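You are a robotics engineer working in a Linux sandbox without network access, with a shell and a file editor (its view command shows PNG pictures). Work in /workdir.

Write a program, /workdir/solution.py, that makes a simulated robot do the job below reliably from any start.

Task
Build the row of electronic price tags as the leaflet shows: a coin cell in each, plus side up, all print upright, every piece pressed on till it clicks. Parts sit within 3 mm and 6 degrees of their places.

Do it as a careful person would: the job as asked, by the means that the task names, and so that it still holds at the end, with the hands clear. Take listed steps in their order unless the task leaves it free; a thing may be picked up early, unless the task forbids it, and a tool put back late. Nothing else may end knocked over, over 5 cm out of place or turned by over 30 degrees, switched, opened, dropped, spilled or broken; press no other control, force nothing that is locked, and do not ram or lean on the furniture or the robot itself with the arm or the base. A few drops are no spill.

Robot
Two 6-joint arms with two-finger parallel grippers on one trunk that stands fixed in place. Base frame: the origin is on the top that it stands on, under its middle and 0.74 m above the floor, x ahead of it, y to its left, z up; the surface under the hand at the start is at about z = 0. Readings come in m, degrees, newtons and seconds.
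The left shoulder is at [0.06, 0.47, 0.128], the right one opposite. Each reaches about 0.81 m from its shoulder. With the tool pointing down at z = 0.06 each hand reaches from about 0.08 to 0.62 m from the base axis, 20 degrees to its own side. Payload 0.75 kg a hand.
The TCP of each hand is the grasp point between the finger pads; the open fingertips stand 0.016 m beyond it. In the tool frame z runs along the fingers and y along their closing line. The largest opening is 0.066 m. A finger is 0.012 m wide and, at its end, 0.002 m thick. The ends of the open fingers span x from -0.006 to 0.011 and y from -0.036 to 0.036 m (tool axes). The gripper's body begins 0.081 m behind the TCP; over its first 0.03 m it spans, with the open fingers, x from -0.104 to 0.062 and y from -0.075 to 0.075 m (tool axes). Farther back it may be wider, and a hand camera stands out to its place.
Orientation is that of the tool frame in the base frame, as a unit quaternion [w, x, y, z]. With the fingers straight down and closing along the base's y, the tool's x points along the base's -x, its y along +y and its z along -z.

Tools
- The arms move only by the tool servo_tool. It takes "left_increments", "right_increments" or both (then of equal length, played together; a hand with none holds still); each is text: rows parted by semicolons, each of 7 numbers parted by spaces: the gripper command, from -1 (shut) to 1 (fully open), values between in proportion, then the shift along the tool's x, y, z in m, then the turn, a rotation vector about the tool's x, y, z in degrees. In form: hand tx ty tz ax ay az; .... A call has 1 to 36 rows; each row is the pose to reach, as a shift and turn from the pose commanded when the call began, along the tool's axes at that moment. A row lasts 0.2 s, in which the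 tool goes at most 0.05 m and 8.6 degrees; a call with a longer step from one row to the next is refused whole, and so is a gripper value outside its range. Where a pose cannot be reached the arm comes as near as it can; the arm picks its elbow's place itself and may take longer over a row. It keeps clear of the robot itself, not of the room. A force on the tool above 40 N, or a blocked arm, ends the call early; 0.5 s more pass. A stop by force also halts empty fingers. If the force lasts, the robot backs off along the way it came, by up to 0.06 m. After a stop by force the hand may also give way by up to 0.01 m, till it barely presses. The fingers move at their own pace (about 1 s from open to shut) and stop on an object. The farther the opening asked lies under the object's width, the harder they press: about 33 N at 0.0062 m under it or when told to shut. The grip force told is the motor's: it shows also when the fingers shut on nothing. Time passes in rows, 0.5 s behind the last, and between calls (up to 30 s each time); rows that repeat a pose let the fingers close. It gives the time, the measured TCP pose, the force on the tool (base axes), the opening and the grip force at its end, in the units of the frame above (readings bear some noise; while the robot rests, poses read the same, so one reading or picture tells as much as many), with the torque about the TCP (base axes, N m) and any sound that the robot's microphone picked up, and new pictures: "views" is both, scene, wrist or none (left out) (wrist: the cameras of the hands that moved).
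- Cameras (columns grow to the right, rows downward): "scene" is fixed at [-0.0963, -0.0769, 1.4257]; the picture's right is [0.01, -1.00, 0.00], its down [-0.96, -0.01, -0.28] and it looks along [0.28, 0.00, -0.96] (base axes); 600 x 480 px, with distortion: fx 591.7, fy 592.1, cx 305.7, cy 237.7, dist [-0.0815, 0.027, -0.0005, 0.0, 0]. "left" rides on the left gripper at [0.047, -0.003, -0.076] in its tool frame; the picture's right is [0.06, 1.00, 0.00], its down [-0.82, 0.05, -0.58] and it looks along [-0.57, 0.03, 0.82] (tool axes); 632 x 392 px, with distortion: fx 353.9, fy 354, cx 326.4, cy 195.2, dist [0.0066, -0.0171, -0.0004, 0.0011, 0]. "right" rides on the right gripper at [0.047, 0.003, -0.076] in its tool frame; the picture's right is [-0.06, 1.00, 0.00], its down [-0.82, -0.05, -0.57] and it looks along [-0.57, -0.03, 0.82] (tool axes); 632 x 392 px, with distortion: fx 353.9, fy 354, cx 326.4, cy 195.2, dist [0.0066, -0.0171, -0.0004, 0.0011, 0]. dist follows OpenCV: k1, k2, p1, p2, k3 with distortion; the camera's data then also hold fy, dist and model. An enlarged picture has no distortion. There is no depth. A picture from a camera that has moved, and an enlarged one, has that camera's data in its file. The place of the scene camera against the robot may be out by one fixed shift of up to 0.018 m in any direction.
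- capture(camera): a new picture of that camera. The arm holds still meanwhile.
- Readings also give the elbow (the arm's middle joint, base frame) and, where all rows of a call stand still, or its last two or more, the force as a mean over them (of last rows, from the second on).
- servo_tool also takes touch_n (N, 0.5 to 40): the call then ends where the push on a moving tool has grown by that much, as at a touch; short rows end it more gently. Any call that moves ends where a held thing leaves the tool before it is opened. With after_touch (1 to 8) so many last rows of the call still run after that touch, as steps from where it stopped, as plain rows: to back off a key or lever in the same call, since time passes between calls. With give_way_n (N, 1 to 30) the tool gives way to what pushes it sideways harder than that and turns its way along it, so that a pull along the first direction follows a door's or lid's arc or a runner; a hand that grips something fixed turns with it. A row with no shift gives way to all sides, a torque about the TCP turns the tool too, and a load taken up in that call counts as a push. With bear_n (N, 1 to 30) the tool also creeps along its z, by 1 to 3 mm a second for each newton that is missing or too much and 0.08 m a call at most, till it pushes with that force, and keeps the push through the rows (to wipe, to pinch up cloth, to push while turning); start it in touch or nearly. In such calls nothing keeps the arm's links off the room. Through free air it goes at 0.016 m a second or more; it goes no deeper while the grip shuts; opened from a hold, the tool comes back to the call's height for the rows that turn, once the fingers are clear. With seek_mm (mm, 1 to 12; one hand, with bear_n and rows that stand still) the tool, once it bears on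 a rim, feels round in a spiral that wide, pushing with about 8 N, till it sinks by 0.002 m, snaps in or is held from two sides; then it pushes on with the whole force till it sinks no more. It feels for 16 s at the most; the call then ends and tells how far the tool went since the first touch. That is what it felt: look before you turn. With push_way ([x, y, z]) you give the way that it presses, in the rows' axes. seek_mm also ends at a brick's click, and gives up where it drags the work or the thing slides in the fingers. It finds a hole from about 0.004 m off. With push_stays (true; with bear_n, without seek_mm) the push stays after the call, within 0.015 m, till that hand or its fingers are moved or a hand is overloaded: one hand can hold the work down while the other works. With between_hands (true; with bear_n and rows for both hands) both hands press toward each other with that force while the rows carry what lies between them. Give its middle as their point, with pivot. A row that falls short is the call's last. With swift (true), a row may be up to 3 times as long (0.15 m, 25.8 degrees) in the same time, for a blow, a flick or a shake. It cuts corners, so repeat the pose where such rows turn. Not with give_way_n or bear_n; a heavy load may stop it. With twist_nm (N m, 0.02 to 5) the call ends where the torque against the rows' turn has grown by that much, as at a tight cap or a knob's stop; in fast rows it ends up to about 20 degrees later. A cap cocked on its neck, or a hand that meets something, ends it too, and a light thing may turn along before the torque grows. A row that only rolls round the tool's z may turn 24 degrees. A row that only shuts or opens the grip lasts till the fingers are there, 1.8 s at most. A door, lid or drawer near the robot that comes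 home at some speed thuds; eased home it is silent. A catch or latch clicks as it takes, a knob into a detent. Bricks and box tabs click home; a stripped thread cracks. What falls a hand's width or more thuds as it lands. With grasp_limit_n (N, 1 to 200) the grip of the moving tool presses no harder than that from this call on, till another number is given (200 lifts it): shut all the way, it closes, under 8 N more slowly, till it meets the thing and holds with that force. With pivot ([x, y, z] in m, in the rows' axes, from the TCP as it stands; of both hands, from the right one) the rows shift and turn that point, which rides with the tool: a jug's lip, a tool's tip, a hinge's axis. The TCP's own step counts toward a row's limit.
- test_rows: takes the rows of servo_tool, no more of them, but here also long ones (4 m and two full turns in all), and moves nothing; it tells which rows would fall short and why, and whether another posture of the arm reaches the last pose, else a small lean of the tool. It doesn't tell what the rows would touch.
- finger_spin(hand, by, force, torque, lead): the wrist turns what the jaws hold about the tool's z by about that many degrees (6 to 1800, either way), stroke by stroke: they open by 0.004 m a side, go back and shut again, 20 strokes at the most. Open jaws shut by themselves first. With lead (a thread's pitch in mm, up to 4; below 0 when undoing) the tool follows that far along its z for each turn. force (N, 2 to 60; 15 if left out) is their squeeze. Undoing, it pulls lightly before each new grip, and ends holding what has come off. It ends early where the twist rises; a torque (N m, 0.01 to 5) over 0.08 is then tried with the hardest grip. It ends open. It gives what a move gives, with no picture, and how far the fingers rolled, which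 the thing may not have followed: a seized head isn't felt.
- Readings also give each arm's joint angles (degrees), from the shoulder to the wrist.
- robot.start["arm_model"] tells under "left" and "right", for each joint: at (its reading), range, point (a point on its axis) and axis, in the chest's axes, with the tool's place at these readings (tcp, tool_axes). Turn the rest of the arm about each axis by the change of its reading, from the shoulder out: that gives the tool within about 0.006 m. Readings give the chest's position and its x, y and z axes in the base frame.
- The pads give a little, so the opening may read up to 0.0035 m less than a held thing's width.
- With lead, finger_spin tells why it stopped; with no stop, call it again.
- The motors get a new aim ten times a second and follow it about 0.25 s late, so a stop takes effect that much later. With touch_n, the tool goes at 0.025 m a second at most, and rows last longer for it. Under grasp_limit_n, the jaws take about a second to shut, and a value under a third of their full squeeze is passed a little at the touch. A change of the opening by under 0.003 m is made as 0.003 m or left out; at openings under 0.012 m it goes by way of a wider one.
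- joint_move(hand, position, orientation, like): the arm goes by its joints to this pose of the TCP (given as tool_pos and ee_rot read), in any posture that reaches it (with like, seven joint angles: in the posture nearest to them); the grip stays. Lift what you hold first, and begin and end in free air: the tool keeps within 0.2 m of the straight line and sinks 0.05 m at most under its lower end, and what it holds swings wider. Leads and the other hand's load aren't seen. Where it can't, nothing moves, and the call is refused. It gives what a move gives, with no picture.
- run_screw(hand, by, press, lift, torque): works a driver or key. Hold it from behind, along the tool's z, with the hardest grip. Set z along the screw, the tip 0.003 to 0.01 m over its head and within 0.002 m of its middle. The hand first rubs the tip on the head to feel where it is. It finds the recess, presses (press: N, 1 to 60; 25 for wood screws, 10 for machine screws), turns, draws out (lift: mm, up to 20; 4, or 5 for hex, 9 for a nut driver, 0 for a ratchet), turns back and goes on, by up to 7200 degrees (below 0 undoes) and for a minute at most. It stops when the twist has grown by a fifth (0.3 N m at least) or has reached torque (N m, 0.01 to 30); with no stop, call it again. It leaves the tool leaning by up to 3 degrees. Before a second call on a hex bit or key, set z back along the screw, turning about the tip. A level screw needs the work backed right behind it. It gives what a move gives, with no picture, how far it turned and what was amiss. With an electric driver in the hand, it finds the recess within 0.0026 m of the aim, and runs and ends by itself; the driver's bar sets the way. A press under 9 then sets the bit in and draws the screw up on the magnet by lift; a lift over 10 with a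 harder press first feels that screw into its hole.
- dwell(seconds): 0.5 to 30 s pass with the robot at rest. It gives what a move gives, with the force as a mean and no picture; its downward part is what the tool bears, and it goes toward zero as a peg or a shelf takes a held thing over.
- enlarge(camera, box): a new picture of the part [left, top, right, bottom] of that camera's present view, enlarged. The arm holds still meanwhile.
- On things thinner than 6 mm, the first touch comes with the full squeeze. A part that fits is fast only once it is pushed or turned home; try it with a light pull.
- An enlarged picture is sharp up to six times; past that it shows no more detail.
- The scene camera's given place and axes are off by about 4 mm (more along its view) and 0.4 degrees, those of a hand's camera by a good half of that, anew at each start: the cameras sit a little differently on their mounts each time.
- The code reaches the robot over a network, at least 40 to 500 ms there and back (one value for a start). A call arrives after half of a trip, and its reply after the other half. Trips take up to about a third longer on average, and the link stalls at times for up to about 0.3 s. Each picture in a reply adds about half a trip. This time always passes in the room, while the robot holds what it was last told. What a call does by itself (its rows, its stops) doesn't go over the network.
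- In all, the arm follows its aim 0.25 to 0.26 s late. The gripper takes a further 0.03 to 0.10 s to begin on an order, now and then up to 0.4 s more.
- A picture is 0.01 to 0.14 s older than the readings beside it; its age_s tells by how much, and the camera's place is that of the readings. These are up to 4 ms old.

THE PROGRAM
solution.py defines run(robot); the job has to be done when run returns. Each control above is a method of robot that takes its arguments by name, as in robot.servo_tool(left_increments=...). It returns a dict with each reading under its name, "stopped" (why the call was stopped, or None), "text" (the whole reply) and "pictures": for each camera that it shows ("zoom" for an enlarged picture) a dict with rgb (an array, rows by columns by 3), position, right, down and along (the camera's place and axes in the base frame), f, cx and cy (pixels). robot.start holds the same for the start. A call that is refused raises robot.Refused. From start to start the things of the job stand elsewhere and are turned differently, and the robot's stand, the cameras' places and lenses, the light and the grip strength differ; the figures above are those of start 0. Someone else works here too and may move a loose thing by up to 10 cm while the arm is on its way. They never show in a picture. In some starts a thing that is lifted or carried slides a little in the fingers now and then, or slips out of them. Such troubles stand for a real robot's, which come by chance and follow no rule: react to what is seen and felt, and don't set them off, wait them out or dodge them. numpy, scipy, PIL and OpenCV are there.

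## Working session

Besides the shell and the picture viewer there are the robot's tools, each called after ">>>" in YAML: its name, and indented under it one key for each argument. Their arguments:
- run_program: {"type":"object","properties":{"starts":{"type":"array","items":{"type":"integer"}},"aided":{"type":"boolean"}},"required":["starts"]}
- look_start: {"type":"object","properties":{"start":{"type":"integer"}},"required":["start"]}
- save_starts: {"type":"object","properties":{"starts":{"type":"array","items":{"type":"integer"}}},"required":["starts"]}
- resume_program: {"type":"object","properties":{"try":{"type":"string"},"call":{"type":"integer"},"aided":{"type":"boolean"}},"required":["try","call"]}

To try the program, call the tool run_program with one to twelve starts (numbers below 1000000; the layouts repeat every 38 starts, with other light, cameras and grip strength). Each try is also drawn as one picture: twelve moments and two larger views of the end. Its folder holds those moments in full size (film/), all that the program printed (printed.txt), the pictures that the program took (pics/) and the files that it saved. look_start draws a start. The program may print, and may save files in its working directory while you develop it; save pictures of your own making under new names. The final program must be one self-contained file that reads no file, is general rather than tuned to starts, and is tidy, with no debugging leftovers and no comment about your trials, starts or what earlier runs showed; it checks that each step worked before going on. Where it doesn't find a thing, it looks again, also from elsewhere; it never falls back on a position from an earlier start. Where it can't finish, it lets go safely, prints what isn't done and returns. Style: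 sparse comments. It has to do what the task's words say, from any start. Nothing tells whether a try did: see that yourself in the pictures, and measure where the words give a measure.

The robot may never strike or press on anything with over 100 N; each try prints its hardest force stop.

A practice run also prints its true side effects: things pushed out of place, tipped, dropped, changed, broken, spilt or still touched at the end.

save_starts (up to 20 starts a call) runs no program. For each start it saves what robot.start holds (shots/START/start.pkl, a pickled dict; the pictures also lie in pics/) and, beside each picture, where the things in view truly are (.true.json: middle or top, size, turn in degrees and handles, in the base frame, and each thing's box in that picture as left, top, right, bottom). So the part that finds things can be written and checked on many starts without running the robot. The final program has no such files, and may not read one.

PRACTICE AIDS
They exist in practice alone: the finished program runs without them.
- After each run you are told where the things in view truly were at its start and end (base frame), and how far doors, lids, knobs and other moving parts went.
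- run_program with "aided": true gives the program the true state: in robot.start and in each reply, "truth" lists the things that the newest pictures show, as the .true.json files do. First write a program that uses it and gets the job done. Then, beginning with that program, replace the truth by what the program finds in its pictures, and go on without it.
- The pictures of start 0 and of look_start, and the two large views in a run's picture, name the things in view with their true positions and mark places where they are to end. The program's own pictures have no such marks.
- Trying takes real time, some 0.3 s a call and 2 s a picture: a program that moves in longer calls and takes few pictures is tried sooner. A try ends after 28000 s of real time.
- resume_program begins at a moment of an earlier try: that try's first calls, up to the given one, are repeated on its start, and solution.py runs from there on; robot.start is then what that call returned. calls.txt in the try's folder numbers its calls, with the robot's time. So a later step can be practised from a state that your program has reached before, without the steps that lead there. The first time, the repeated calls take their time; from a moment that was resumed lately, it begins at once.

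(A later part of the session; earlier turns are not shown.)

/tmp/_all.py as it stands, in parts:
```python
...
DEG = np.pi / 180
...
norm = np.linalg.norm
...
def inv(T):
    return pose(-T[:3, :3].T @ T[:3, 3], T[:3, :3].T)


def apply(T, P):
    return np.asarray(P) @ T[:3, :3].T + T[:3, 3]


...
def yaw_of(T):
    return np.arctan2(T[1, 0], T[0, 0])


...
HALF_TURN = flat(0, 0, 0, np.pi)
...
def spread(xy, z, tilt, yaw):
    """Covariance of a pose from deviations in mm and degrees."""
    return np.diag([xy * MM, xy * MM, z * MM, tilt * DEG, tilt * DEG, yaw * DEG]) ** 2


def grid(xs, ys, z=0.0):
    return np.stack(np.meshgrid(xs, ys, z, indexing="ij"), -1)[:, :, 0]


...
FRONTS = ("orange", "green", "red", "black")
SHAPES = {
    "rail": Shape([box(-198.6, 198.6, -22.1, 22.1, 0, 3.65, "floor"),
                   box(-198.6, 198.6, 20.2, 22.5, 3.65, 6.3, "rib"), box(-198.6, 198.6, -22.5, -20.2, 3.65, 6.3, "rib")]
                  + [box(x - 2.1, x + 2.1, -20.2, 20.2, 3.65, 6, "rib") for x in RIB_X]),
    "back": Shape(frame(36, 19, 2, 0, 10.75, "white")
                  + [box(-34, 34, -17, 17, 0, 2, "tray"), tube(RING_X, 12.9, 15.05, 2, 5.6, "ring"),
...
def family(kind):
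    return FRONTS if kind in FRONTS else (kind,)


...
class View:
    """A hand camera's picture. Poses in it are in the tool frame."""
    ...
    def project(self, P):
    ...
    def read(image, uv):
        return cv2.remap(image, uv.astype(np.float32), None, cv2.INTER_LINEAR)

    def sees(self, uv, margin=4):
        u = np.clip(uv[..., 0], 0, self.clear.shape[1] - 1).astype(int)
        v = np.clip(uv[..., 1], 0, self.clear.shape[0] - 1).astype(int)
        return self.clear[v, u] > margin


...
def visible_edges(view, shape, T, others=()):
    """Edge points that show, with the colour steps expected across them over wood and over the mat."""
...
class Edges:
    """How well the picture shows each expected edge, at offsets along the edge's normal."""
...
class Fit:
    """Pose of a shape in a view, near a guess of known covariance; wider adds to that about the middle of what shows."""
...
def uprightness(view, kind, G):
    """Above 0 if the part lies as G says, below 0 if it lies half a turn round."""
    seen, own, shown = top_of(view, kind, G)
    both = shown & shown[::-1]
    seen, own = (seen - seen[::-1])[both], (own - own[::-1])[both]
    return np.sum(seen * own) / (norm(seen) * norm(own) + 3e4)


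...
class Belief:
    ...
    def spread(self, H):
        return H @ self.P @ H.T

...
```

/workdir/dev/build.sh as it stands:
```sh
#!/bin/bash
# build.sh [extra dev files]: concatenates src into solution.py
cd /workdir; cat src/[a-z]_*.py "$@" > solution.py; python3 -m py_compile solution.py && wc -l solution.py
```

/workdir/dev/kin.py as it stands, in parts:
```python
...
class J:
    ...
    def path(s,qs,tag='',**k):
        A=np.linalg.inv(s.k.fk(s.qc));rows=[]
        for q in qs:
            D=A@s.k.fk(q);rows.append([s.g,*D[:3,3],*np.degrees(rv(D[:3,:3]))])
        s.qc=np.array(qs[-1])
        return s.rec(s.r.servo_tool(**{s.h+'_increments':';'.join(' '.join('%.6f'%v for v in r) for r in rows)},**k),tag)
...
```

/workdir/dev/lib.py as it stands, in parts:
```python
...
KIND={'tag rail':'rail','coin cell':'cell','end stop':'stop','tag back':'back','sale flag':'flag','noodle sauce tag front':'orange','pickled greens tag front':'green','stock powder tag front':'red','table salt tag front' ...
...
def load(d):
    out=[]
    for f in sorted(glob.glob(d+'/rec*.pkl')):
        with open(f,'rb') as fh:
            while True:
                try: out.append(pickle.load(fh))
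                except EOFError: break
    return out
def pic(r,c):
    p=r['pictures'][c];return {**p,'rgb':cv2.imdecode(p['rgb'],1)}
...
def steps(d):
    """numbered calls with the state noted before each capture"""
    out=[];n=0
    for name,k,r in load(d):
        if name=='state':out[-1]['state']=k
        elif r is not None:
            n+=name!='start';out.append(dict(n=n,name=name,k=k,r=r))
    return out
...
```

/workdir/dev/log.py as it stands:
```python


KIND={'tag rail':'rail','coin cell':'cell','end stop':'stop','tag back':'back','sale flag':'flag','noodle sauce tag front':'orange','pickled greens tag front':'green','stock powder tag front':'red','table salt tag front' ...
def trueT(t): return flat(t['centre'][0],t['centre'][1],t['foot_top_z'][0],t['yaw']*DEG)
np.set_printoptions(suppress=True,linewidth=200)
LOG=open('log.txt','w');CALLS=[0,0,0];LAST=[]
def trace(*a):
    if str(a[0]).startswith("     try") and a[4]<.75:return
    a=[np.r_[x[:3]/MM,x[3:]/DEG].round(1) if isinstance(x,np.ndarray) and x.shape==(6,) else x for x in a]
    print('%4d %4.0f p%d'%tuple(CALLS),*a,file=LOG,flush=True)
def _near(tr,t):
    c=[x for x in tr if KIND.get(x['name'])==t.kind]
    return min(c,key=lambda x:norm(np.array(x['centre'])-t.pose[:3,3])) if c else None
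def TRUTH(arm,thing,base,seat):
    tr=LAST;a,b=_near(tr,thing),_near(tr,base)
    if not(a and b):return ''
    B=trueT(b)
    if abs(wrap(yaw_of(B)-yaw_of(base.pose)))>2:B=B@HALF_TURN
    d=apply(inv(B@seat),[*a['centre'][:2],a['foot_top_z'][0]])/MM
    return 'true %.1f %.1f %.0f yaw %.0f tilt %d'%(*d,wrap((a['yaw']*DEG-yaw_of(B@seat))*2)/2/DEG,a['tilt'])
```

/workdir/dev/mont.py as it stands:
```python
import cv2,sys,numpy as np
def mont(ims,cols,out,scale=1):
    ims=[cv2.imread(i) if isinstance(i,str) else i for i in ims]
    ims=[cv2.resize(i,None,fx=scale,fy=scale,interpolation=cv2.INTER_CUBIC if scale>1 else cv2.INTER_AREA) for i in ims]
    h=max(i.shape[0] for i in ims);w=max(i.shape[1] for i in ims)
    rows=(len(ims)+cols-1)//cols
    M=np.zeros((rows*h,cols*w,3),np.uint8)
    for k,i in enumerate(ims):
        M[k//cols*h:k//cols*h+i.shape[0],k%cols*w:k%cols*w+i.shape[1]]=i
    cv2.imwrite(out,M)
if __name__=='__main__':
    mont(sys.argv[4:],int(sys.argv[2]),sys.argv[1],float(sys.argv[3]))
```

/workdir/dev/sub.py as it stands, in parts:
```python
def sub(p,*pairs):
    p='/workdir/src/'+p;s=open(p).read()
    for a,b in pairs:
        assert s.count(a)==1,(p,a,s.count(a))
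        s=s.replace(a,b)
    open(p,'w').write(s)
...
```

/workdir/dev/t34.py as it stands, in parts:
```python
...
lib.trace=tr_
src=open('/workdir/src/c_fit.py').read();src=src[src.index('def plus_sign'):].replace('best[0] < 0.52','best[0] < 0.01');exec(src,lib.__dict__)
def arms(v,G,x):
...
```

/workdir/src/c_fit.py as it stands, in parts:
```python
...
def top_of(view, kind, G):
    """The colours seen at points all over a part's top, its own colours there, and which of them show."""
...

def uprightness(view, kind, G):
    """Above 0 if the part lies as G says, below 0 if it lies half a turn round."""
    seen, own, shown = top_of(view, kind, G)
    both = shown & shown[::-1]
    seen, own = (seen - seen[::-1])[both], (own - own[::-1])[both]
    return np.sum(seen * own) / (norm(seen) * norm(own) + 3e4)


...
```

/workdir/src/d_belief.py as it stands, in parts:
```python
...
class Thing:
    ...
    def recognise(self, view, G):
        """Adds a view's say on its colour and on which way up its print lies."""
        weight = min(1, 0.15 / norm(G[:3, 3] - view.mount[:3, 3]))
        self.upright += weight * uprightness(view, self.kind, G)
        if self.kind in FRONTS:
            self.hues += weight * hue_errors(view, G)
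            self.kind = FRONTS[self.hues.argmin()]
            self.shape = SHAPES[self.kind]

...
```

```bash
cd /workdir; du -sh runs; ls runs | tr '\n' ' '; df -h . | tail -1; ls dev; cat dev/sm.py; cat dev/pv.py
```

```text
4.8G	runs
004_start1 005_start1 006_start1 007_start1 008_start1 009_start0 009_start12 009_start13 009_start17 009_start19 009_start2 009_start25 009_start3 009_start31 009_start34 009_start5 009_start9 010_start0 011_start0 012_start0 013_start0 014_start0 014_start1 014_start13 014_start16 014_start31 014_start5 015_start0 015_start13 015_start31 015_start5 016_start0 017_start0 018_start10 018_start20 018_start24 018_start7 019_start0 020_start0 020_start24 021_start0 021_start24 022_start1 022_start10 022_start24 022_start7 023_start10 023_start20 023_start22 023_start31 023_start5 023_start7 024_start0 024_start24 025_start1 025_start24 026_start19 026_start20 026_start22 026_start3 026_start34 026_start7 /dev/vda        252G  6.5G   75G   8% /
_e.py
a2.py
a3.py
a4.py
build.sh
cal.py
cal2.py
cal3.py
cal4.py
cells.sh
drag.py
e1.py
e2.py
e3.py
e4.py
fault.py
ins.sh
karm.py
kin.py
lg.sh
lib.py
log.py
m.png
m2.png
mock.py
mont.py
mv.py
pv.py
rec.py
rect.py
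rp.py
sm.py
sub.py
sv.py
t1.py
t10.py
t11.py
t12.py
t13.py
t14.py
t15.py
t16.py
t17.py
t18.py
t19.py
t2.py
t20.py
t21.py
t22.py
t23.py
t24.py
t25.py
t26.py
t27.py
t28.py
t29.py
t3.py
t30.py
t31.py
t32.py
t33.py
t34.py
t4.py
t5.py
t6.py
t7.py
t8.py
t9.py
tab.py
tab2.py
x1.py
x2.py
x3.py
x4.py
x5.py
x6.py
x7.py
x8.py
xlib.py
"""compact digest of run logs: sm.py RUN_NUMBER|DIR..."""
import sys,re,glob,os
for a in sys.argv[1:]:
  for d in sorted(glob.glob('/workdir/runs/%03d_*'%int(a))) if a.isdigit() else ['/workdir/runs/'+a]:
    out=[];dn=0;pu=0;pk=0;felt=[]
    for l in open(d+'/log.txt'):
        w=l.split();n=w[0];t=' '.join(w[3:])
        if t.startswith('PLAN'):dn=pu=pk=0;n0=n
        elif t.startswith('pick miss'):pk+=1
        elif t.startswith('down'):dn+=1
        elif t.startswith('push'):pu+=1
        elif t.startswith('FELT'):felt.append(w[4][0]+w[5][0]+w[6])
        elif t.startswith("PUT") and w[4]=="cell":out.append("(%s)"%" ".join(w[-7:]).replace("yaw","y").replace("tilt","t"))
        elif t.startswith('SEATED'):out.append('%s:%s %d/%d/%d'%(n,w[4][:2],pk,dn,pu))
        elif t.startswith('RELAY'):out.append('R')
        elif t.startswith(('MISHAP','LOSE')) or t.startswith('located') and int(n)>40:out.append('\n  %s %s'%(n,t.replace('MISHAP ','M ').replace("a part wasn't where it had been seen",'notthere')[:60]))
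        elif t.startswith('!!') and ('stopped' in t or re.search('heard: (?!snap)',t) or 'reach' in t):out.append('\n  %s %s'%(n,re.sub(r'servo_tool |stopped in |the force on the tool passed its limit','',t)[:60]))
    print(os.path.basename(d),n,'calls:',' '.join(out))
    if os.environ.get('F'):print('  felt',*felt)
from lib import *
d=rundir(int(sys.argv[1])) if sys.argv[1].isdigit() else sys.argv[1];S={s['n']:s for s in steps(d)}
ims=[]
for a in sys.argv[2:]:
    n=int(a.rstrip('r'))
    while 'state' not in S[n]:n+=1
    ims.append(draw(S[n],not a.endswith('r')))
mont(ims,2 if len(ims)<=4 else 3,'/workdir/dev/m.png',1 if len(ims)<=4 else .8)
```

```bash
cd /workdir/dev; cat > t35.py <<'EOF'
# dataset of views of loose asymmetric parts with their true orientation
from lib import *
out=[]
rng=np.random.default_rng(1)
for d in sorted(glob.glob('/workdir/runs/0*')):
    if int(os.path.basename(d)[:3])<14 or not glob.glob(d+'/rec*.pkl'):continue
    try:S=steps(d)
    except Exception as e:print(d,e);continue
    n0=len(out)
    for s in S:
        if 'state' not in s or 'truth' not in s['r']:continue
        st=s['state'];v=None
        for kind,T,held,*_ in st['things']:
            if held or kind not in ('back','flag')+FRONTS:continue
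            c=[t for t in s['r']['truth'] if KIND.get(t['name']) in family(kind) and norm(np.array(t['centre'][:2])-T[:2,3])<0.012 and t['tilt']<4 and t['foot_top_z'][0]<0.005]
            if not c:continue
            t=c[0];kind=KIND[t['name']]
            if np.cos(t['yaw']*DEG-yaw_of(T))<0:T=T@HALF_TURN
            if np.cos(t['yaw']*DEG-yaw_of(T))<0.97:continue
            if v is None:v=View(pic(s['r'],st['hand']),st['mount'],st['gap'])
            G=inv(st['pose'])@T
            P=apply(G,SHAPES[kind].points[::7])
            if (v.sees(v.project(P))&(norm(P-v.mount[:3,3],axis=1)<0.5)).mean()<0.4:continue
            if kind!='back' and rng.random()<0.5:continue
            out.append(dict(d=os.path.basename(d),n=s['n'],kind=kind,G=G,pic=s['r']['pictures'][st['hand']],mount=st['mount'],gap=st['gap']))
    print(os.path.basename(d),len(out)-n0,end='; ',flush=True)
pickle.dump(out,open('/tmp/orient.pkl','wb'));print(len(out))
EOF
time python3 t35.py
```

```text
014_start0 0; 014_start1 0; 014_start13 0; 014_start16 0; 014_start31 0; 014_start5 0; 015_start0 34; 015_start13 88; 015_start31 63; 015_start5 90; 016_start0 0; 017_start0 0; 018_start10 0; 018_start20 0; 018_start24 0; 018_start7 0; 019_start0 37; 020_start0 41; 020_start24 40; 021_start0 62; 021_start24 66; 022_start1 52; 022_start10 56; 022_start24 61; 022_start7 84; 023_start10 52; 023_start20 206; 023_start22 0; 023_start31 66; 023_start5 53; 023_start7 68; 024_start0 83; 024_start24 62; 025_start1 97; 025_start24 65; 026_start19 206; 026_start20 216; 026_start22 73; 026_start3 279; 026_start34 201; 026_start7 165; 2666
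real	1m45.158s
user	1m41.920s
sys	0m3.011s
```

```bash
cd /workdir/dev; cat > t36.py <<'EOF'
from lib import *
D=pickle.load(open('/tmp/orient.pkl','rb'))
res=[]
for e in D:
    v=View({**e['pic'],'rgb':cv2.imdecode(e['pic']['rgb'],1)},e['mount'],e['gap'])
    k=e['kind'];sh=SHAPES[k]
    f=Fit(v,sh,e['G'],spread(3,1.5,1.5,3))
    if f.count<30 or f.quality<0.55:continue
    e['T']=f.T;e['q']=f.quality;e['u']=uprightness(v,k,f.T);e['far']=norm(f.T[:3,3]-v.mount[:3,3])
    g=Fit(v,sh,f.T@HALF_TURN,spread(0.5,0.5,0.5,0.5));e['q2']=g.quality
    res.append(e)
pickle.dump(res,open('/tmp/orient2.pkl','wb'))
for fam in('back','flag','orange'):
    r=[e for e in res if e['kind'] in family(fam)]
    u=np.array([e['u'] for e in r]);dq=np.array([e['q']-e['q2'] for e in r])
    print(fam,len(r),'u',np.percentile(u,[0,1,5,25,50,90]),(u<0).sum(),'dq',np.percentile(dq,[0,1,5,25,50,90]),(dq<0).sum())
for e in res:
    if e['u']<0.1:print(e['d'],e['n'],e['kind'],'u %.2f q %.2f q2 %.2f far %.2f'%(e['u'],e['q'],e['q2'],e['far']))
EOF
time python3 t36.py | head -90
```

```text
back 1453 u [-0.55 -0.4   0.    0.51  0.7   0.87] 59 dq [-0.02  0.05  0.1   0.22  0.28  0.35] 3
flag 170 u [-0.23 -0.1   0.    0.06  0.5   0.73] 7 dq [-0.04 -0.01  0.    0.09  0.14  0.28] 4
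orange 838 u [-0.05  0.    0.    0.64  0.79  0.89] 1 dq [-0.15  0.05  0.17  0.34  0.45  0.56] 6
015_start13 139 back u 0.00 q 0.89 q2 0.52 far 0.15
015_start13 143 back u 0.00 q 0.87 q2 0.51 far 0.14
015_start13 145 back u 0.00 q 0.86 q2 0.49 far 0.14
015_start13 149 back u 0.00 q 0.87 q2 0.49 far 0.14
015_start13 153 back u 0.00 q 0.84 q2 0.54 far 0.14
015_start13 378 back u 0.00 q 0.85 q2 0.57 far 0.32
015_start13 379 back u 0.00 q 0.84 q2 0.66 far 0.32
015_start31 5 back u 0.00 q 0.84 q2 0.78 far 0.21
015_start31 7 back u 0.00 q 0.85 q2 0.70 far 0.19
015_start31 211 flag u 0.00 q 1.00 q2 0.94 far 0.29
015_start31 323 flag u 0.00 q 1.00 q2 0.88 far 0.29
015_start31 470 flag u 0.00 q 1.00 q2 0.95 far 0.30
015_start31 763 red u 0.08 q 0.93 q2 0.47 far 0.12
015_start31 1986 flag u 0.08 q 0.84 q2 0.69 far 0.11
015_start5 29 orange u 0.00 q 0.98 q2 0.86 far 0.27
015_start5 59 orange u 0.00 q 0.99 q2 0.68 far 0.21
015_start5 122 orange u 0.00 q 0.98 q2 0.80 far 0.35
015_start5 124 black u 0.00 q 0.77 q2 0.61 far 0.22
015_start5 1460 black u 0.00 q 0.64 q2 0.65 far 0.35
015_start5 1741 flag u -0.09 q 0.85 q2 0.77 far 0.14
015_start5 2042 black u 0.00 q 0.94 q2 0.65 far 0.24
019_start0 7 back u 0.00 q 0.84 q2 0.54 far 0.48
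019_start0 26 flag u 0.00 q 0.82 q2 0.74 far 0.40
019_start0 30 red u 0.00 q 0.99 q2 0.72 far 0.48
020_start0 96 back u 0.00 q 0.88 q2 0.52 far 0.19
020_start24 13 back u 0.00 q 0.97 q2 0.58 far 0.38
020_start24 39 back u 0.00 q 0.67 q2 0.60 far 0.21
021_start0 26 flag u 0.00 q 0.80 q2 0.75 far 0.40
021_start0 30 red u 0.00 q 1.00 q2 0.68 far 0.48
021_start0 94 back u 0.00 q 0.88 q2 0.50 far 0.18
021_start24 40 back u 0.00 q 0.83 q2 0.63 far 0.22
021_start24 196 orange u 0.00 q 0.91 q2 0.49 far 0.14
021_start24 367 flag u 0.00 q 1.00 q2 1.00 far 0.51
021_start24 390 green u 0.00 q 1.00 q2 0.57 far 0.42
021_start24 403 black u 0.00 q 1.00 q2 0.76 far 0.47
021_start24 456 flag u 0.00 q 0.87 q2 0.49 far 0.50
022_start1 114 back u 0.00 q 0.97 q2 0.79 far 0.15
022_start1 116 back u 0.00 q 0.84 q2 0.70 far 0.14
022_start1 119 back u 0.00 q 0.85 q2 0.66 far 0.13
022_start1 211 flag u 0.00 q 1.00 q2 1.00 far 0.28
022_start1 324 flag u 0.00 q 1.00 q2 1.00 far 0.20
022_start10 106 back u 0.03 q 0.82 q2 0.58 far 0.11
022_start10 109 back u 0.06 q 0.80 q2 0.57 far 0.11
022_start10 189 red u 0.00 q 0.86 q2 0.57 far 0.41
022_start24 171 orange u 0.00 q 0.95 q2 0.49 far 0.14
022_start24 322 red u 0.00 q 0.96 q2 0.66 far 0.28
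022_start24 329 orange u 0.00 q 0.92 q2 0.44 far 0.14
022_start24 332 orange u 0.00 q 0.93 q2 0.44 far 0.14
022_start24 426 flag u 0.00 q 0.96 q2 0.94 far 0.20
022_start24 484 flag u -0.05 q 0.81 q2 0.74 far 0.12
022_start7 15 back u -0.02 q 0.79 q2 0.45 far 0.39
022_start7 43 back u 0.00 q 0.88 q2 0.88 far 0.22
022_start7 64 back u -0.50 q 0.80 q2 0.55 far 0.16
022_start7 66 back u -0.55 q 0.80 q2 0.56 far 0.13
022_start7 69 back u -0.54 q 0.77 q2 0.56 far 0.11
022_start7 72 back u -0.55 q 0.77 q2 0.56 far 0.11
022_start7 116 back u 0.00 q 0.76 q2 0.59 far 0.22
022_start7 381 orange u 0.00 q 1.00 q2 0.42 far 0.45
022_start7 390 green u 0.00 q 0.98 q2 0.65 far 0.46
023_start10 129 back u -0.09 q 0.76 q2 0.60 far 0.17
023_start10 137 back u -0.12 q 0.82 q2 0.58 far 0.21
023_start10 416 orange u 0.00 q 0.84 q2 0.67 far 0.19
023_start10 541 green u 0.00 q 0.59 q2 0.45 far 0.20
023_start20 15 back u -0.20 q 0.76 q2 0.53 far 0.39
023_start20 17 back u 0.00 q 0.61 q2 0.53 far 0.47
023_start20 170 back u 0.00 q 0.73 q2 0.61 far 0.27
023_start20 360 back u -0.18 q 0.68 q2 0.52 far 0.20
023_start20 382 back u 0.00 q 0.95 q2 0.88 far 0.45
023_start20 382 back u 0.00 q 0.92 q2 0.53 far 0.45
023_start20 407 back u 0.00 q 0.70 q2 0.59 far 0.47
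023_start20 435 black u 0.00 q 1.00 q2 0.76 far 0.44
023_start20 442 back u 0.00 q 0.89 q2 0.61 far 0.44
023_start20 450 back u 0.00 q 0.63 q2 0.45 far 0.44
023_start20 472 back u 0.00 q 0.90 q2 0.72 far 0.45
023_start31 336 orange u 0.00 q 1.00 q2 0.71 far 0.17
023_start31 568 flag u -0.06 q 0.81 q2 0.70 far 0.13
023_start7 15 back u -0.09 q 0.72 q2 0.53 far 0.39
023_start7 35 back u 0.00 q 0.87 q2 0.54 far 0.17
023_start7 66 back u -0.51 q 0.76 q2 0.55 far 0.16
023_start7 68 back u -0.55 q 0.77 q2 0.56 far 0.13
023_start7 71 back u -0.46 q 0.79 q2 0.56 far 0.11
023_start7 74 back u -0.49 q 0.78 q2 0.58 far 0.11
023_start7 79 back u 0.05 q 0.83 q2 0.53 far 0.16
023_start7 81 back u 0.07 q 0.88 q2 0.56 far 0.13
023_start7 84 back u 0.01 q 0.84 q2 0.56 far 0.11
023_start7 281 orange u 0.00 q 0.95 q2 0.54 far 0.20
024_start0 22 flag u 0.00 q 1.00 q2 1.00 far 0.48
real	4m16.175s
user	8m24.592s
sys	0m1.420s
```

```bash
cd /workdir/dev; cat > t37.py <<'EOF'
from lib import *
D=pickle.load(open('/tmp/orient2.pkl','rb'))
F=[e for e in D if e['kind']=='flag' and e['far']<0.3]
F.sort(key=lambda e:e['u'] if e['u']!=0 else 0.2)
ims=[]
for e in F[:24]+F[-8:]:
    v=View({**e['pic'],'rgb':cv2.imdecode(e['pic']['rgb'],1)},e['mount'],e['gap'])
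    P=grid(np.linspace(-.022,.022,150),np.linspace(.025,-.025,170),0.0155).transpose(1,0,2)
    im=v.read(v.rgb,v.project(apply(e['T'],P)))[...,::-1].astype('u1').copy()
    cv2.putText(im,'%s/%d'%(e['d'].replace('_start','s'),e['n']),(2,12),0,.4,(255,255,0),1);cv2.putText(im,'u%.2f d%.2f'%(e['u'],e['q']-e['q2']),(2,165),0,.45,(255,255,0),1)
    ims.append(im)
mont(ims,8,'/workdir/dev/m.png',1)
EOF
python3 t37.py
```

```text
(no output)
```

View /workdir/dev/m.png

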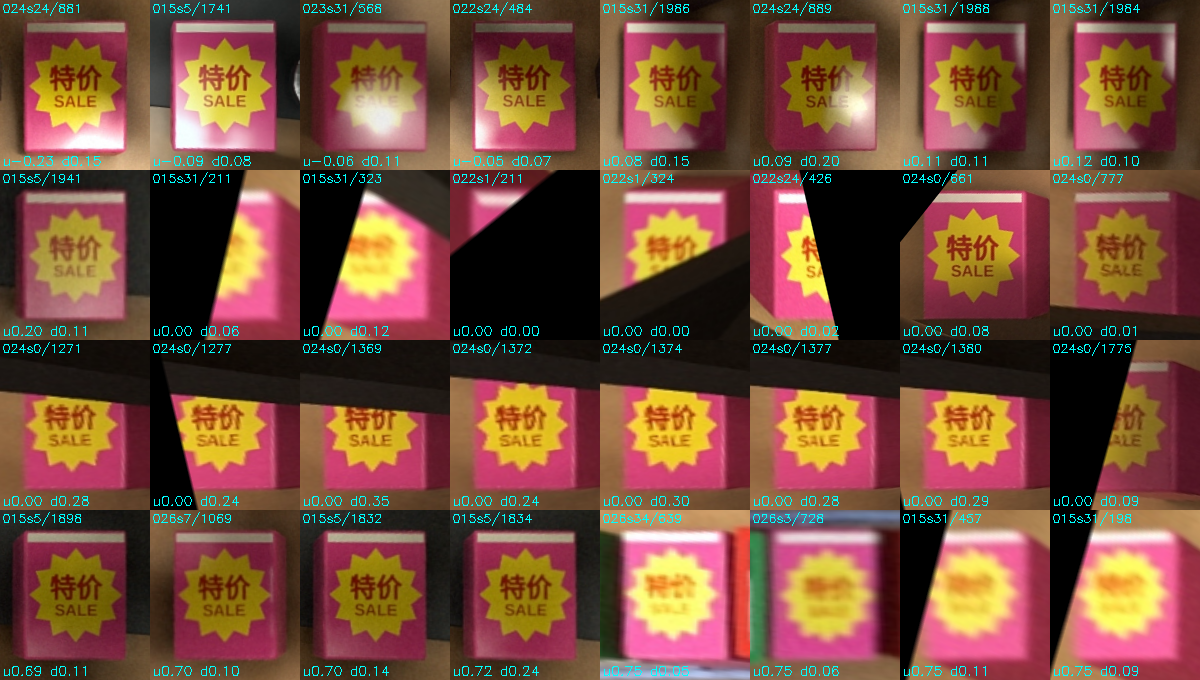

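```bash
cd /workdir/dev; cat > t38.py <<'EOF'
from lib import *
D=pickle.load(open('/tmp/orient2.pkl','rb'))
def share(view,shape,G):
    seen=visible_edges(view,shape,G)
    return Edges(view,G,*seen,1).score.max(1).mean() if len(seen[0])>12 else 0
def share2(view,shape,G):
    seen=visible_edges(view,shape,G)
    return Edges(view,G,*seen,2).score.max(1).mean() if len(seen[0])>12 else 0
rng=np.random.default_rng(0)
out=[]
for e in D:
    if e['kind']!='flag' and e['u']>0.3 and rng.random()<0.6:continue
    v=View({**e['pic'],'rgb':cv2.imdecode(e['pic']['rgb'],1)},e['mount'],e['gap'])
    k=e['kind'];sh=SHAPES[k]
    W=Fit(v,sh,e['T']@HALF_TURN,spread(3,1.5,1.5,3))
    row=dict(d=e['d'],n=e['n'],kind=k,far=e['far'],wq=W.quality,q=e['q'])
    for nm,T in(('r',e['T']),('w',W.T@HALF_TURN)):
        row['u'+nm]=uprightness(v,k,T);row['a'+nm]=share(v,sh,T)-share(v,sh,T@HALF_TURN);row['b'+nm]=share2(v,sh,T)-share2(v,sh,T@HALF_TURN)
    out.append(row)
pickle.dump(out,open('/tmp/orient3.pkl','wb'))
for fam in('back','flag','orange'):
    r=[e for e in out if e['kind'] in family(fam)]
    for key in('ur','ar','br','uw','aw','bw'):
        u=np.array([e[key] for e in r if key[1]=='r' or e['wq']>0.55])
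        print(fam,key,len(u),np.percentile(u,[0,1,5,25,50,90]),(u<0).sum())
EOF
time python3 t38.py
```

```text
back ur 680 [-0.55 -0.51 -0.16  0.27  0.63  0.85] 59
back ar 680 [-0.02  0.05  0.11  0.22  0.26  0.33] 1
back br 680 [-0.    0.03  0.1   0.2   0.24  0.3 ] 1
back uw 311 [-0.63 -0.54 -0.33  0.    0.51  0.85] 41
back aw 311 [-0.11 -0.05  0.    0.13  0.21  0.29] 16
back bw 311 [-0.09 -0.03  0.04  0.14  0.21  0.28] 7
flag ur 170 [-0.23 -0.1   0.    0.06  0.5   0.73] 7
flag ar 170 [-0.04  0.    0.03  0.13  0.18  0.27] 1
flag br 170 [-0.04  0.    0.03  0.12  0.18  0.26] 2
flag uw 166 [-0.22 -0.06  0.    0.16  0.54  0.74] 5
flag aw 166 [-0.03 -0.    0.03  0.11  0.16  0.27] 4
flag bw 166 [-0.01 -0.    0.04  0.12  0.17  0.27] 3
orange ur 389 [-0.05  0.    0.    0.54  0.76  0.89] 1
orange ar 389 [-0.07  0.04  0.15  0.32  0.41  0.52] 2
orange br 389 [-0.04  0.02  0.1   0.26  0.35  0.44] 3
orange uw 194 [-0.91 -0.9  -0.84  0.    0.59  0.88] 21
orange aw 194 [-0.45 -0.42 -0.31  0.07  0.26  0.38] 33
orange bw 194 [-0.45 -0.41 -0.32  0.09  0.22  0.35] 29
real	2m5.663s
user	3m45.624s
sys	0m1.347s
```

```bash
cd /workdir/dev; cat > t39.py <<'EOF'
from lib import *
def share2(view,shape,G):
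    seen=visible_edges(view,shape,G)
    return Edges(view,G,*seen,2).score.max(1).mean() if len(seen[0])>12 else 0
rows=[]
for d in sorted(glob.glob('/workdir/runs/02[2-6]*')):
    for s in steps(d):
        if 'state' not in s or 'truth' not in s['r']:continue
        st=s['state'];v=None
        for kind,T,held,*_ in st['things']:
            if held or kind!='cell':continue
            c=[t for t in s['r']['truth'] if KIND.get(t['name'])=='cell' and norm(np.array(t['centre'][:2])-T[:2,3])<0.006 and t['tilt']<4 and t['foot_top_z'][0]>0.012]
            if not c or norm(st['pose'][:2,3]-T[:2,3])>0.075:continue
            t=c[0]
            if np.cos(t['yaw']*DEG-yaw_of(T))<0:T=T@HALF_TURN
            if np.cos(t['yaw']*DEG-yaw_of(T))<0.95:continue
            if v is None:v=View(pic(s['r'],st['hand']),st['mount'],st['gap'])
            f=Fit(v,SHAPES[kind],inv(st['pose'])@T,spread(2,1,1,4))
            if f.count<30 or f.quality<0.6:continue
            rows.append((uprightness(v,kind,f.T),share2(v,SHAPES[kind],f.T)-share2(v,SHAPES[kind],f.T@HALF_TURN)))
r=np.array(rows);print(len(r))
for u in r[:,0],r[:,1],0.3*r[:,0]+3*r[:,1]:print(np.percentile(u,[0,1,5,25,50,90]),(u<0).sum())
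EOF
time python3 t39.py
```

```text
828
[-0.39 -0.06  0.    0.17  0.3   0.69] 22
[-0.03 -0.    0.01  0.05  0.06  0.09] 9
[-0.17 -0.01  0.04  0.24  0.28  0.38] 10
real	0m29.254s
user	0m51.530s
sys	0m2.067s
```

```bash
cd /workdir/dev; cat sub.py; cat > _e.py <<'EOF'
from sub import *
sub('c_fit.py','''def uprightness(view, kind, G):
    """Above 0 if the part lies as G says, below 0 if it lies half a turn round."""
    seen, own, shown = top_of(view, kind, G)
    both = shown & shown[::-1]
    seen, own = (seen - seen[::-1])[both], (own - own[::-1])[both]
    return np.sum(seen * own) / (norm(seen) * norm(own) + 3e4)
''','''def edge_match(view, kind, G):
    seen = visible_edges(view, SHAPES[kind], G)
    return Edges(view, G, *seen, 2).score.max(1).mean() if len(seen[0]) > 12 else np.nan


def uprightness(view, kind, G):
    """Above 0 if the part lies as G says, below 0 if half a turn round. Glare belies colours more than edges."""
    seen, own, shown = top_of(view, kind, G)
    both = shown & shown[::-1]
    seen, own = (seen - seen[::-1])[both], (own - own[::-1])[both]
    by_edges = np.nan_to_num(edge_match(view, kind, G) - edge_match(view, kind, G @ HALF_TURN))
    return 3 * by_edges + 0.3 * np.sum(seen * own) / (norm(seen) * norm(own) + 3e4)
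''')
sub('d_belief.py','''        self.upright += weight * uprightness(view, self.kind, G)
''','''        if self.kind != "stop":
            self.upright += weight * uprightness(view, self.kind, G)
''')
EOF
python3 _e.py; cd ..; dev/build.sh dev/log.py dev/rec.py
```

```text
def sub(p,*pairs):
    p='/workdir/src/'+p;s=open(p).read()
    for a,b in pairs:
        assert s.count(a)==1,(p,a,s.count(a))
        s=s.replace(a,b)
    open(p,'w').write(s)
def cut(p,a,b,new):
    p='/workdir/src/'+p;s=open(p).read();i=s.index(a);j=s.index(b,i) if b else len(s)
    open(p,'w').write(s[:i]+new+s[j:])
1843 solution.pyTraceback (most recent call last):
  File "/workdir/dev/_e.py", line 2, in <module>
    sub('c_fit.py','''def uprightness(view, kind, G):
    ~~~^^^^^^^^^^^^^^^^^^^^^^^^^^^^^^^^^^^^^^^^^^^^^^
        """Above 0 if the part lies as G says, below 0 if it lies half a turn round."""
        ^^^^^^^^^^^^^^^^^^^^^^^^^^^^^^^^^^^^^^^^^^^^^^^^^^^^^^^^^^^^^^^^^^^^^^^^^^^^^^^
    ...<15 lines>...
        return 3 * by_edges + 0.3 * np.sum(seen * own) / (norm(seen) * norm(own) + 3e4)
        ^^^^^^^^^^^^^^^^^^^^^^^^^^^^^^^^^^^^^^^^^^^^^^^^^^^^^^^^^^^^^^^^^^^^^^^^^^^^^^^
    ''')
    ^^^^
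  File "/workdir/dev/sub.py", line 3, in sub
    for a,b in pairs:
        ^^^
ValueError: too many values to unpack (expected 2)
```

```bash
cd /workdir/dev; cat > sub.py <<'EOF'
def sub(p,*pairs):
    if isinstance(pairs[0],str):pairs=list(zip(pairs[::2],pairs[1::2]))
    p='/workdir/src/'+p;s=open(p).read()
    for a,b in pairs:
        assert s.count(a)==1,(p,a,s.count(a))
        s=s.replace(a,b)
    open(p,'w').write(s)
def cut(p,a,b,new):
    p='/workdir/src/'+p;s=open(p).read();i=s.index(a);j=s.index(b,i) if b else len(s)
    open(p,'w').write(s[:i]+new+s[j:])
EOF
python3 _e.py; cd ..; dev/build.sh dev/log.py dev/rec.py; cp -r src /tmp/src_v24; cat dev/mock.py | head -40
```

```text
1850 solution.py
"""Kinematic stand-in for smoke tests: python3 mock.py START [slip prob] [move prob]"""
import sys,os,pickle,json,glob,time,numpy as np
os.makedirs('/tmp/mock',exist_ok=True);os.chdir('/tmp/mock')
exec(compile(open('/workdir/solution.py').read(),'/workdir/solution.py','exec'))
KN={'tag rail':'rail','coin cell':'cell','end stop':'stop','tag back':'back','sale flag':'flag','noodle sauce tag front':'orange','pickled greens tag front':'green','stock powder tag front':'red','table salt tag front':'black','cell stand':'stand'}
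class Mock:
    class Refused(Exception):pass
    def __init__(s,n,slip,move):
        s.rng=np.random.default_rng(n);s.slip,s.move=slip,move;st=pickle.load(open(f'/workdir/shots/{n%38}/start.pkl','rb'));tr={}
        for f in glob.glob(f'/workdir/shots/{n%38}/pics/*.true.json'):
            for t in json.load(open(f))['things']:tr[t['name'],tuple(t['centre'])]=t
        tT=lambda t:flat(*t['centre'][:2],t['foot_top_z'][0],t['yaw']*DEG)
        s.o=[dict(name=t['name'],k=KN[t['name']],T=tT(t),on=None,fix=False) for t in tr.values() if t['name'] in KN and t['name']!='cell stand']
        c=[o['T'] for o in s.o if o['k']=='cell'];T=c[0].copy();T[:3,3]=np.mean([x[:3,3] for x in c],0)*(1,1,0);s.o.append(dict(name='cell stand',k='stand',T=T,on=None,fix=True))
        s.rail=[o for o in s.o if o['k']=='rail'][0];s.bg=[(Shape([box(-220,220,-50,50,0,3,'mat')]),raised(s.rail['T'],-.003))]
        x=max(o['T'][0,3] for o in s.o)+.09;s.bg.append((Shape([box(0,5,-440,440,0,265,'paper')]),pose((x,0,0),ry(.4))))
        s.t=0;s.a={};s.pic=st['pictures']
        for h in('left','right'):
            k=Linkage(st,h);T=pose(st[h+'_tool_pos'],Rotation.from_quat(np.roll(st[h+'_ee_rot'],-1)).as_matrix());p=st['pictures'][h]
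            s.a[h]=dict(k=k,cmd=T,q=k.inverse(T),e=s.rng.normal(size=6)*Arm.OFFSET*.8,gap=.066,held=None,m=inv(T)@pose(p['position'],Rotation.from_matrix(np.c_[p['right'],p['down'],p['along']]).as_matrix()),dm=twist(s.rng.normal(size=6)*np.repeat([.001,.003],3)))
        s.start={**st,**s.reply(),'pictures':st['pictures'],'truth':s.truth()}
    def truth(s):return [dict(name=o['name'],centre=list(s.W(o)[:3,3]),foot_top_z=[s.W(o)[2,3]],yaw=yaw_of(s.W(o))/DEG,tilt=0) for o in s.o]
    def tool(s,a):return a['k'].forward(a['q']+a['e'])
    def W(s,o):return o['T'] if o['on'] is None else s.tool(o['on'])@o['T']
    def reply(s,stopped=None,text=''):
        r=dict(time_s=s.t,stopped=stopped,text=text,pictures={})
        for h,a in s.a.items():
            T=a['k'].forward(a['q']);r.update({h+'_tool_pos':list(T[:3,3]),h+'_ee_rot':list(np.roll(Rotation.from_matrix(T[:3,:3]).as_quat(),1)),h+'_finger_gap':a['gap'],h+'_joint angles':[0]*7,h+'_force':[0,0,0],h+'_mean force':[0,0,0]})
        return r
    def seat(s,o):
        R=s.rail['T'];k=o['k'];B=[b['T'] for b in s.o if b['k']=='back' and b['fix']]
        S=[b@flat(RING_X*MM,0,CELL_SEAT*MM) for b in B] if k=='cell' else [b@flat(0,0,FRONT_SEAT*MM) for b in B] if k in FRONTS else [R@flat(x*MM,0,.004,y) for x in dict(back=TAG_X,stop=STOP_X,flag=[0]).get(k,[]) for y in(0,np.pi)]
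        for T in S:
            d=offset(T,s.W(o))
            if abs(d[:2]).max()<.0011 and (abs(d[5])<.1 or k=='cell'):return T
    def support(s,o):
        T=s.seat(o)
        if T is not None:return T[2,3]+.001*(not o['fix'] and o['k']!='cell')
        if o['fix']:return o['T'][2,3]
        P=apply(s.W(o),np.r_[SHAPES[o['k']].corners*.6,np.zeros((1,3))]);z=0
```

>>> run_program:
  starts: [19,20,22,11,12,13]
  aided: true

```text
start 19: the program ran to its end; ended at 1054 s after 558 calls; force stops 0; side effects: none; picture: runs/027_start19/film.png
truly, at the start (base frame, m): tag rail middle [0.455, 0.02, 0.006], turned 79.0 degrees; coin cell middle [0.241, 0.11, 0.016], turned -84.0 degrees; coin cell middle [0.246, 0.061, 0.016], turned -84.0 degrees; coin cell middle [0.252, 0.011, 0.016], turned -84.0 degrees; coin cell middle [0.257, -0.039, 0.016], turned -84.0 degrees; tag back middle [0.281, 0.21, 0.006], turned 47.0 degrees; noodle sauce tag front middle [0.342, -0.131, 0.007], turned -86.0 degrees; tag back middle [0.356, 0.368, 0.006], turned -153.0 degrees; pickled greens tag front middle [0.297, -0.466, 0.005], turned 59.0 degrees; sale flag middle [0.449, -0.373, 0.008], turned 91.0 degrees; tag back middle [0.205, 0.304, 0.006], turned -177.0 degrees; stock powder tag front middle [0.287, -0.217, 0.005], turned 19.0 degrees; tag back middle [0.467, 0.293, 0.006], turned -7.0 degrees; table salt tag front middle [0.309, -0.372, 0.005], turned -91.0 degrees; end stop middle [0.224, -0.338, 0.008], turned -38.0 degrees; cell stand middle [0.249, 0.036, 0.007], turned -84.0 degrees
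truly, at the end (base frame, m): tag rail middle [0.46, 0.014, 0.006], turned 79.0 degrees; end stop middle [0.497, 0.196, 0.013], turned 79.0 degrees; tag back middle [0.487, 0.147, 0.011], turned -101.0 degrees; noodle sauce tag front middle [0.488, 0.147, 0.019], turned -102.0 degrees; tag back middle [0.434, -0.118, 0.013], turned -101.0 degrees; pickled greens tag front middle [0.472, 0.07, 0.02], turned -102.0 degrees; sale flag middle [0.461, 0.014, 0.015], turned -101.0 degrees; tag back middle [0.449, -0.041, 0.013], turned -101.0 degrees; stock powder tag front middle [0.45, -0.042, 0.021], turned -101.0 degrees; tag back middle [0.472, 0.07, 0.012], turned -101.0 degrees; table salt tag front middle [0.434, -0.118, 0.021], turned -101.0 degrees; end stop middle [0.424, -0.167, 0.016], turned 78.0 degrees; header card middle [0.355, 0.845, 0.046], turned 0.0 degrees

start 20: the program ran to its end; ended at 1474 s after 765 calls; force stops 0; side effects: none; picture: runs/027_start20/film.png
truly, at the start (base frame, m): tag rail middle [0.477, 0.048, 0.004], turned 88.0 degrees; end stop middle [0.164, -0.01, 0.008], turned -166.0 degrees; tag back middle [0.306, 0.365, 0.006], turned -94.0 degrees; noodle sauce tag front middle [0.245, -0.191, 0.005], turned -164.0 degrees; tag back middle [0.291, 0.501, 0.006], turned 40.0 degrees; pickled greens tag front middle [0.254, -0.473, 0.005], turned 123.0 degrees; sale flag middle [0.083, -0.271, 0.008], turned -151.0 degrees; tag back middle [0.26, 0.175, 0.006], turned -59.0 degrees; stock powder tag front middle [0.435, -0.38, 0.005], turned 155.0 degrees; tag back middle [0.4, 0.391, 0.006], turned -97.0 degrees; table salt tag front middle [0.427, -0.295, 0.005], turned -30.0 degrees; end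 stop middle [0.315, 0.072, 0.01], turned -6.0 degrees; rubber mat middle [0.37, 0.024, 0.002], turned -92.0 degrees; cell stand middle [0.27, 0.0, 0.007], turned -90.0 degrees; price tag chart middle [0.645, -0.27, 0.133], turned -87.0 degrees; price tag leaflet middle [0.658, 0.244, 0.133], turned -90.0 degrees
truly, at the end (base frame, m): tag rail middle [0.465, 0.045, 0.004], turned 86.0 degrees; end stop middle [0.478, 0.23, 0.012], turned 86.0 degrees; tag back middle [0.461, -0.012, 0.01], turned -95.0 degrees; noodle sauce tag front middle [0.474, 0.18, 0.018], turned -94.0 degrees; pickled greens tag front middle [0.469, 0.102, 0.018], turned -94.0 degrees; sale flag middle [0.465, 0.045, 0.012], turned -94.0 degrees; tag back middle [0.474, 0.18, 0.01], turned -94.0 degrees; stock powder tag front middle [0.461, -0.012, 0.018], turned -94.0 degrees; tag back middle [0.456, -0.09, 0.01], turned -94.0 degrees; table salt tag front middle [0.456, -0.09, 0.018], turned -94.0 degrees; end stop middle [0.452, -0.139, 0.012], turned -94.0 degrees; header card middle [0.355, 0.845, 0.046], turned 0.0 degrees; price tag chart middle [0.645, -0.27, 0.133], turned -87.0 degrees

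start 22: the program ran to its end; ended at 1272 s after 719 calls; force stops 0; side effects: none; picture: runs/027_start22/film.png
truly, at the start (base frame, m): tag rail middle [0.473, -0.072, 0.006], turned 88.0 degrees; coin cell middle [0.291, -0.047, 0.016], turned -97.0 degrees; coin cell middle [0.285, -0.097, 0.016], turned -97.0 degrees; coin cell middle [0.278, -0.146, 0.016], turned -97.0 degrees; coin cell middle [0.272, -0.196, 0.016], turned -97.0 degrees; end stop middle [0.46, 0.383, 0.008], turned 171.0 degrees; tag back middle [0.152, 0.261, 0.006], turned 179.0 degrees; noodle sauce tag front middle [0.369, -0.5, 0.005], turned -170.0 degrees; tag back middle [0.293, 0.234, 0.006], turned 48.0 degrees; pickled greens tag front middle [0.443, -0.346, 0.005], turned 170.0 degrees; sale flag middle [0.274, -0.472, 0.008], turned -105.0 degrees; tag back middle [0.317, 0.367, 0.006], turned -119.0 degrees; stock powder tag front middle [0.298, -0.364, 0.005], turned -4.0 degrees; tag back middle [0.426, 0.265, 0.006], turned -162.0 degrees; table salt tag front middle [0.188, -0.268, 0.005], turned -134.0 degrees; end stop middle [0.27, 0.057, 0.008], turned -116.0 degrees
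truly, at the end (base frame, m): tag rail middle [0.478, -0.072, 0.005], turned 88.0 degrees; end stop middle [0.472, -0.257, 0.014], turned -93.0 degrees; tag back middle [0.476, -0.129, 0.012], turned -92.0 degrees; noodle sauce tag front middle [0.483, 0.063, 0.019], turned -93.0 degrees; tag back middle [0.473, -0.207, 0.012], turned -92.0 degrees; pickled greens tag front middle [0.481, -0.015, 0.019], turned -92.0 degrees; sale flag middle [0.478, -0.072, 0.014], turned -92.0 degrees; tag back middle [0.48, -0.015, 0.011], turned -91.0 degrees; stock powder tag front middle [0.477, -0.129, 0.02], turned -92.0 degrees; tag back middle [0.483, 0.063, 0.011], turned -93.0 degrees; table salt tag front middle [0.474, -0.207, 0.02], turned -93.0 degrees; end stop middle [0.485, 0.113, 0.014], turned 88.0 degrees; price tag chart middle [0.623, -0.27, 0.133], turned -89.0 degrees; cell stand middle [0.282, -0.121, 0.007], turned -97.0 degrees

start 11: the program ran to its end; ended at 1341 s after 721 calls; force stops 0; side effects: none; picture: runs/027_start11/film.png
truly, at the start (base frame, m): tag rail middle [0.434, -0.06, 0.007], turned -107.0 degrees; coin cell middle [0.292, 0.031, 0.016], turned -93.0 degrees; coin cell middle [0.29, -0.019, 0.016], turned -93.0 degrees; coin cell middle [0.287, -0.069, 0.016], turned -93.0 degrees; coin cell middle [0.284, -0.119, 0.016], turned -93.0 degrees; end stop middle [0.131, -0.014, 0.008], turned 24.0 degrees; tag back middle [0.475, 0.289, 0.006], turned -19.0 degrees; noodle sauce tag front middle [0.276, -0.271, 0.005], turned 82.0 degrees; tag back middle [0.26, 0.131, 0.006], turned 157.0 degrees; pickled greens tag front middle [0.419, -0.519, 0.005], turned 154.0 degrees; sale flag middle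 [0.433, -0.411, 0.008], turned 33.0 degrees; tag back middle [0.379, 0.325, 0.006], turned -147.0 degrees; stock powder tag front middle [0.209, -0.223, 0.005], turned 89.0 degrees; tag back middle [0.348, 0.196, 0.007], turned 95.0 degrees; table salt tag front middle [0.184, -0.37, 0.005], turned 151.0 degrees; end stop middle [0.236, -0.491, 0.008], turned -128.0 degrees
truly, at the end (base frame, m): tag rail middle [0.441, -0.044, 0.006], turned -107.0 degrees; end stop middle [0.388, -0.221, 0.017], turned 74.0 degrees; tag back middle [0.458, 0.011, 0.012], turned -107.0 degrees; noodle sauce tag front middle [0.481, 0.086, 0.019], turned -106.0 degrees; tag back middle [0.425, -0.098, 0.013], turned -106.0 degrees; pickled greens tag front middle [0.458, 0.011, 0.02], turned -106.0 degrees; sale flag middle [0.442, -0.044, 0.015], turned -106.0 degrees; tag back middle [0.402, -0.173, 0.014], turned -106.0 degrees; stock powder tag front middle [0.425, -0.098, 0.021], turned -106.0 degrees; tag back middle [0.481, 0.086, 0.011], turned -107.0 degrees; table salt tag front middle [0.402, -0.173, 0.022], turned -107.0 degrees; end stop middle [0.495, 0.133, 0.013], turned 73.0 degrees; price tag chart middle [0.642, -0.309, 0.133], turned -85.0 degrees

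start 12: the program ran to its end; ended at 1141 s after 624 calls; force stops 0; side effects: none; picture: runs/027_start12/film.png
truly, at the start (base frame, m): tag rail middle [0.23, -0.04, 0.007], turned -91.0 degrees; coin cell middle [0.12, 0.098, 0.016], turned -95.0 degrees; coin cell middle [0.116, 0.048, 0.016], turned -95.0 degrees; coin cell middle [0.111, -0.001, 0.016], turned -95.0 degrees; coin cell middle [0.107, -0.051, 0.016], turned -95.0 degrees; end stop middle [0.031, 0.179, 0.008], turned 98.0 degrees; tag back middle [0.29, 0.248, 0.006], turned 41.0 degrees; noodle sauce tag front middle [0.219, -0.349, 0.005], turned -131.0 degrees; tag back middle [0.014, 0.276, 0.006], turned 130.0 degrees; pickled greens tag front middle [0.336, -0.528, 0.005], turned -24.0 degrees; sale flag middle [0.215, -0.48, 0.008], turned -32.0 degrees; tag back middle [0.174, 0.241, 0.006], turned -76.0 degrees; stock powder tag front middle [0.089, -0.203, 0.005], turned 172.0 degrees; tag back middle [0.318, 0.355, 0.006], turned 166.0 degrees; table salt tag front middle [0.008, -0.304, 0.005], turned -145.0 degrees; end stop middle [0.324, -0.209, 0.008], turned 116.0 degrees
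truly, at the end (base frame, m): tag rail middle [0.224, -0.047, 0.007], turned -91.0 degrees; end stop middle [0.228, 0.138, 0.015], turned 89.0 degrees; tag back middle [0.227, 0.088, 0.013], turned -92.0 degrees; noodle sauce tag front middle [0.227, 0.088, 0.021], turned -91.0 degrees; tag back middle [0.222, -0.104, 0.013], turned -92.0 degrees; pickled greens tag front middle [0.225, 0.01, 0.021], turned -92.0 degrees; sale flag middle [0.224, -0.047, 0.015], turned -90.0 degrees; tag back middle [0.225, 0.01, 0.013], turned -92.0 degrees; stock powder tag front middle [0.222, -0.104, 0.021], turned -92.0 degrees; tag back middle [0.221, -0.182, 0.013], turned -91.0 degrees; table salt tag front middle [0.221, -0.182, 0.021], turned -91.0 degrees; end stop middle [0.219, -0.232, 0.015], turned 88.0 degrees; price tag chart middle [0.491, -0.259, 0.133], turned -86.0 degrees; price tag leaflet middle [0.482, 0.19, 0.133], turned -92.0 degrees; shelf leaflet middle [0.504, 0.795, 0.133], turned -90.0 degrees

start 13: the program ran to its end; ended at 1052 s after 547 calls; force stops 0; side effects: none; picture: runs/027_start13/film.png
truly, at the start (base frame, m): tag rail middle [0.325, -0.053, 0.007], turned -87.0 degrees; coin cell middle [0.202, 0.084, 0.016], turned -104.0 degrees; coin cell middle [0.19, 0.036, 0.016], turned -104.0 degrees; coin cell middle [0.178, -0.013, 0.016], turned -104.0 degrees; coin cell middle [0.165, -0.061, 0.016], turned -104.0 degrees; end stop middle [0.168, 0.154, 0.008], turned -97.0 degrees; tag back middle [0.111, 0.312, 0.006], turned 173.0 degrees; noodle sauce tag front middle [0.241, -0.442, 0.005], turned 170.0 degrees; tag back middle [0.202, 0.409, 0.006], turned 29.0 degrees; pickled greens tag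 front middle [0.161, -0.267, 0.005], turned -107.0 degrees; sale flag middle [0.434, -0.059, 0.008], turned -34.0 degrees; tag back middle [0.319, 0.315, 0.006], turned 78.0 degrees; stock powder tag front middle [0.404, -0.232, 0.006], turned 100.0 degrees; tag back middle [0.418, 0.297, 0.006], turned -164.0 degrees; table salt tag front middle [0.268, -0.215, 0.006], turned 98.0 degrees; end stop middle [0.246, -0.32, 0.008], turned 91.0 degrees
truly, at the end (base frame, m): tag rail middle [0.321, -0.061, 0.007], turned -87.0 degrees; end stop middle [0.313, 0.124, 0.015], turned 94.0 degrees; tag back middle [0.324, -0.118, 0.013], turned -88.0 degrees; noodle sauce tag front middle [0.315, 0.074, 0.021], turned -87.0 degrees; tag back middle [0.328, -0.196, 0.013], turned -87.0 degrees; pickled greens tag front middle [0.319, -0.004, 0.021], turned -88.0 degrees; sale flag middle [0.321, -0.061, 0.015], turned -87.0 degrees; tag back middle [0.319, -0.004, 0.013], turned -87.0 degrees; stock powder tag front middle [0.324, -0.118, 0.021], turned -87.0 degrees; tag back middle [0.315, 0.074, 0.013], turned -87.0 degrees; table salt tag front middle [0.328, -0.196, 0.021], turned -87.0 degrees; end stop middle [0.33, -0.246, 0.015], turned -88.0 degrees; price tag chart middle [0.596, -0.293, 0.133], turned -87.0 degrees; price tag leaflet middle [0.601, 0.217, 0.133], turned -94.0 degrees
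```

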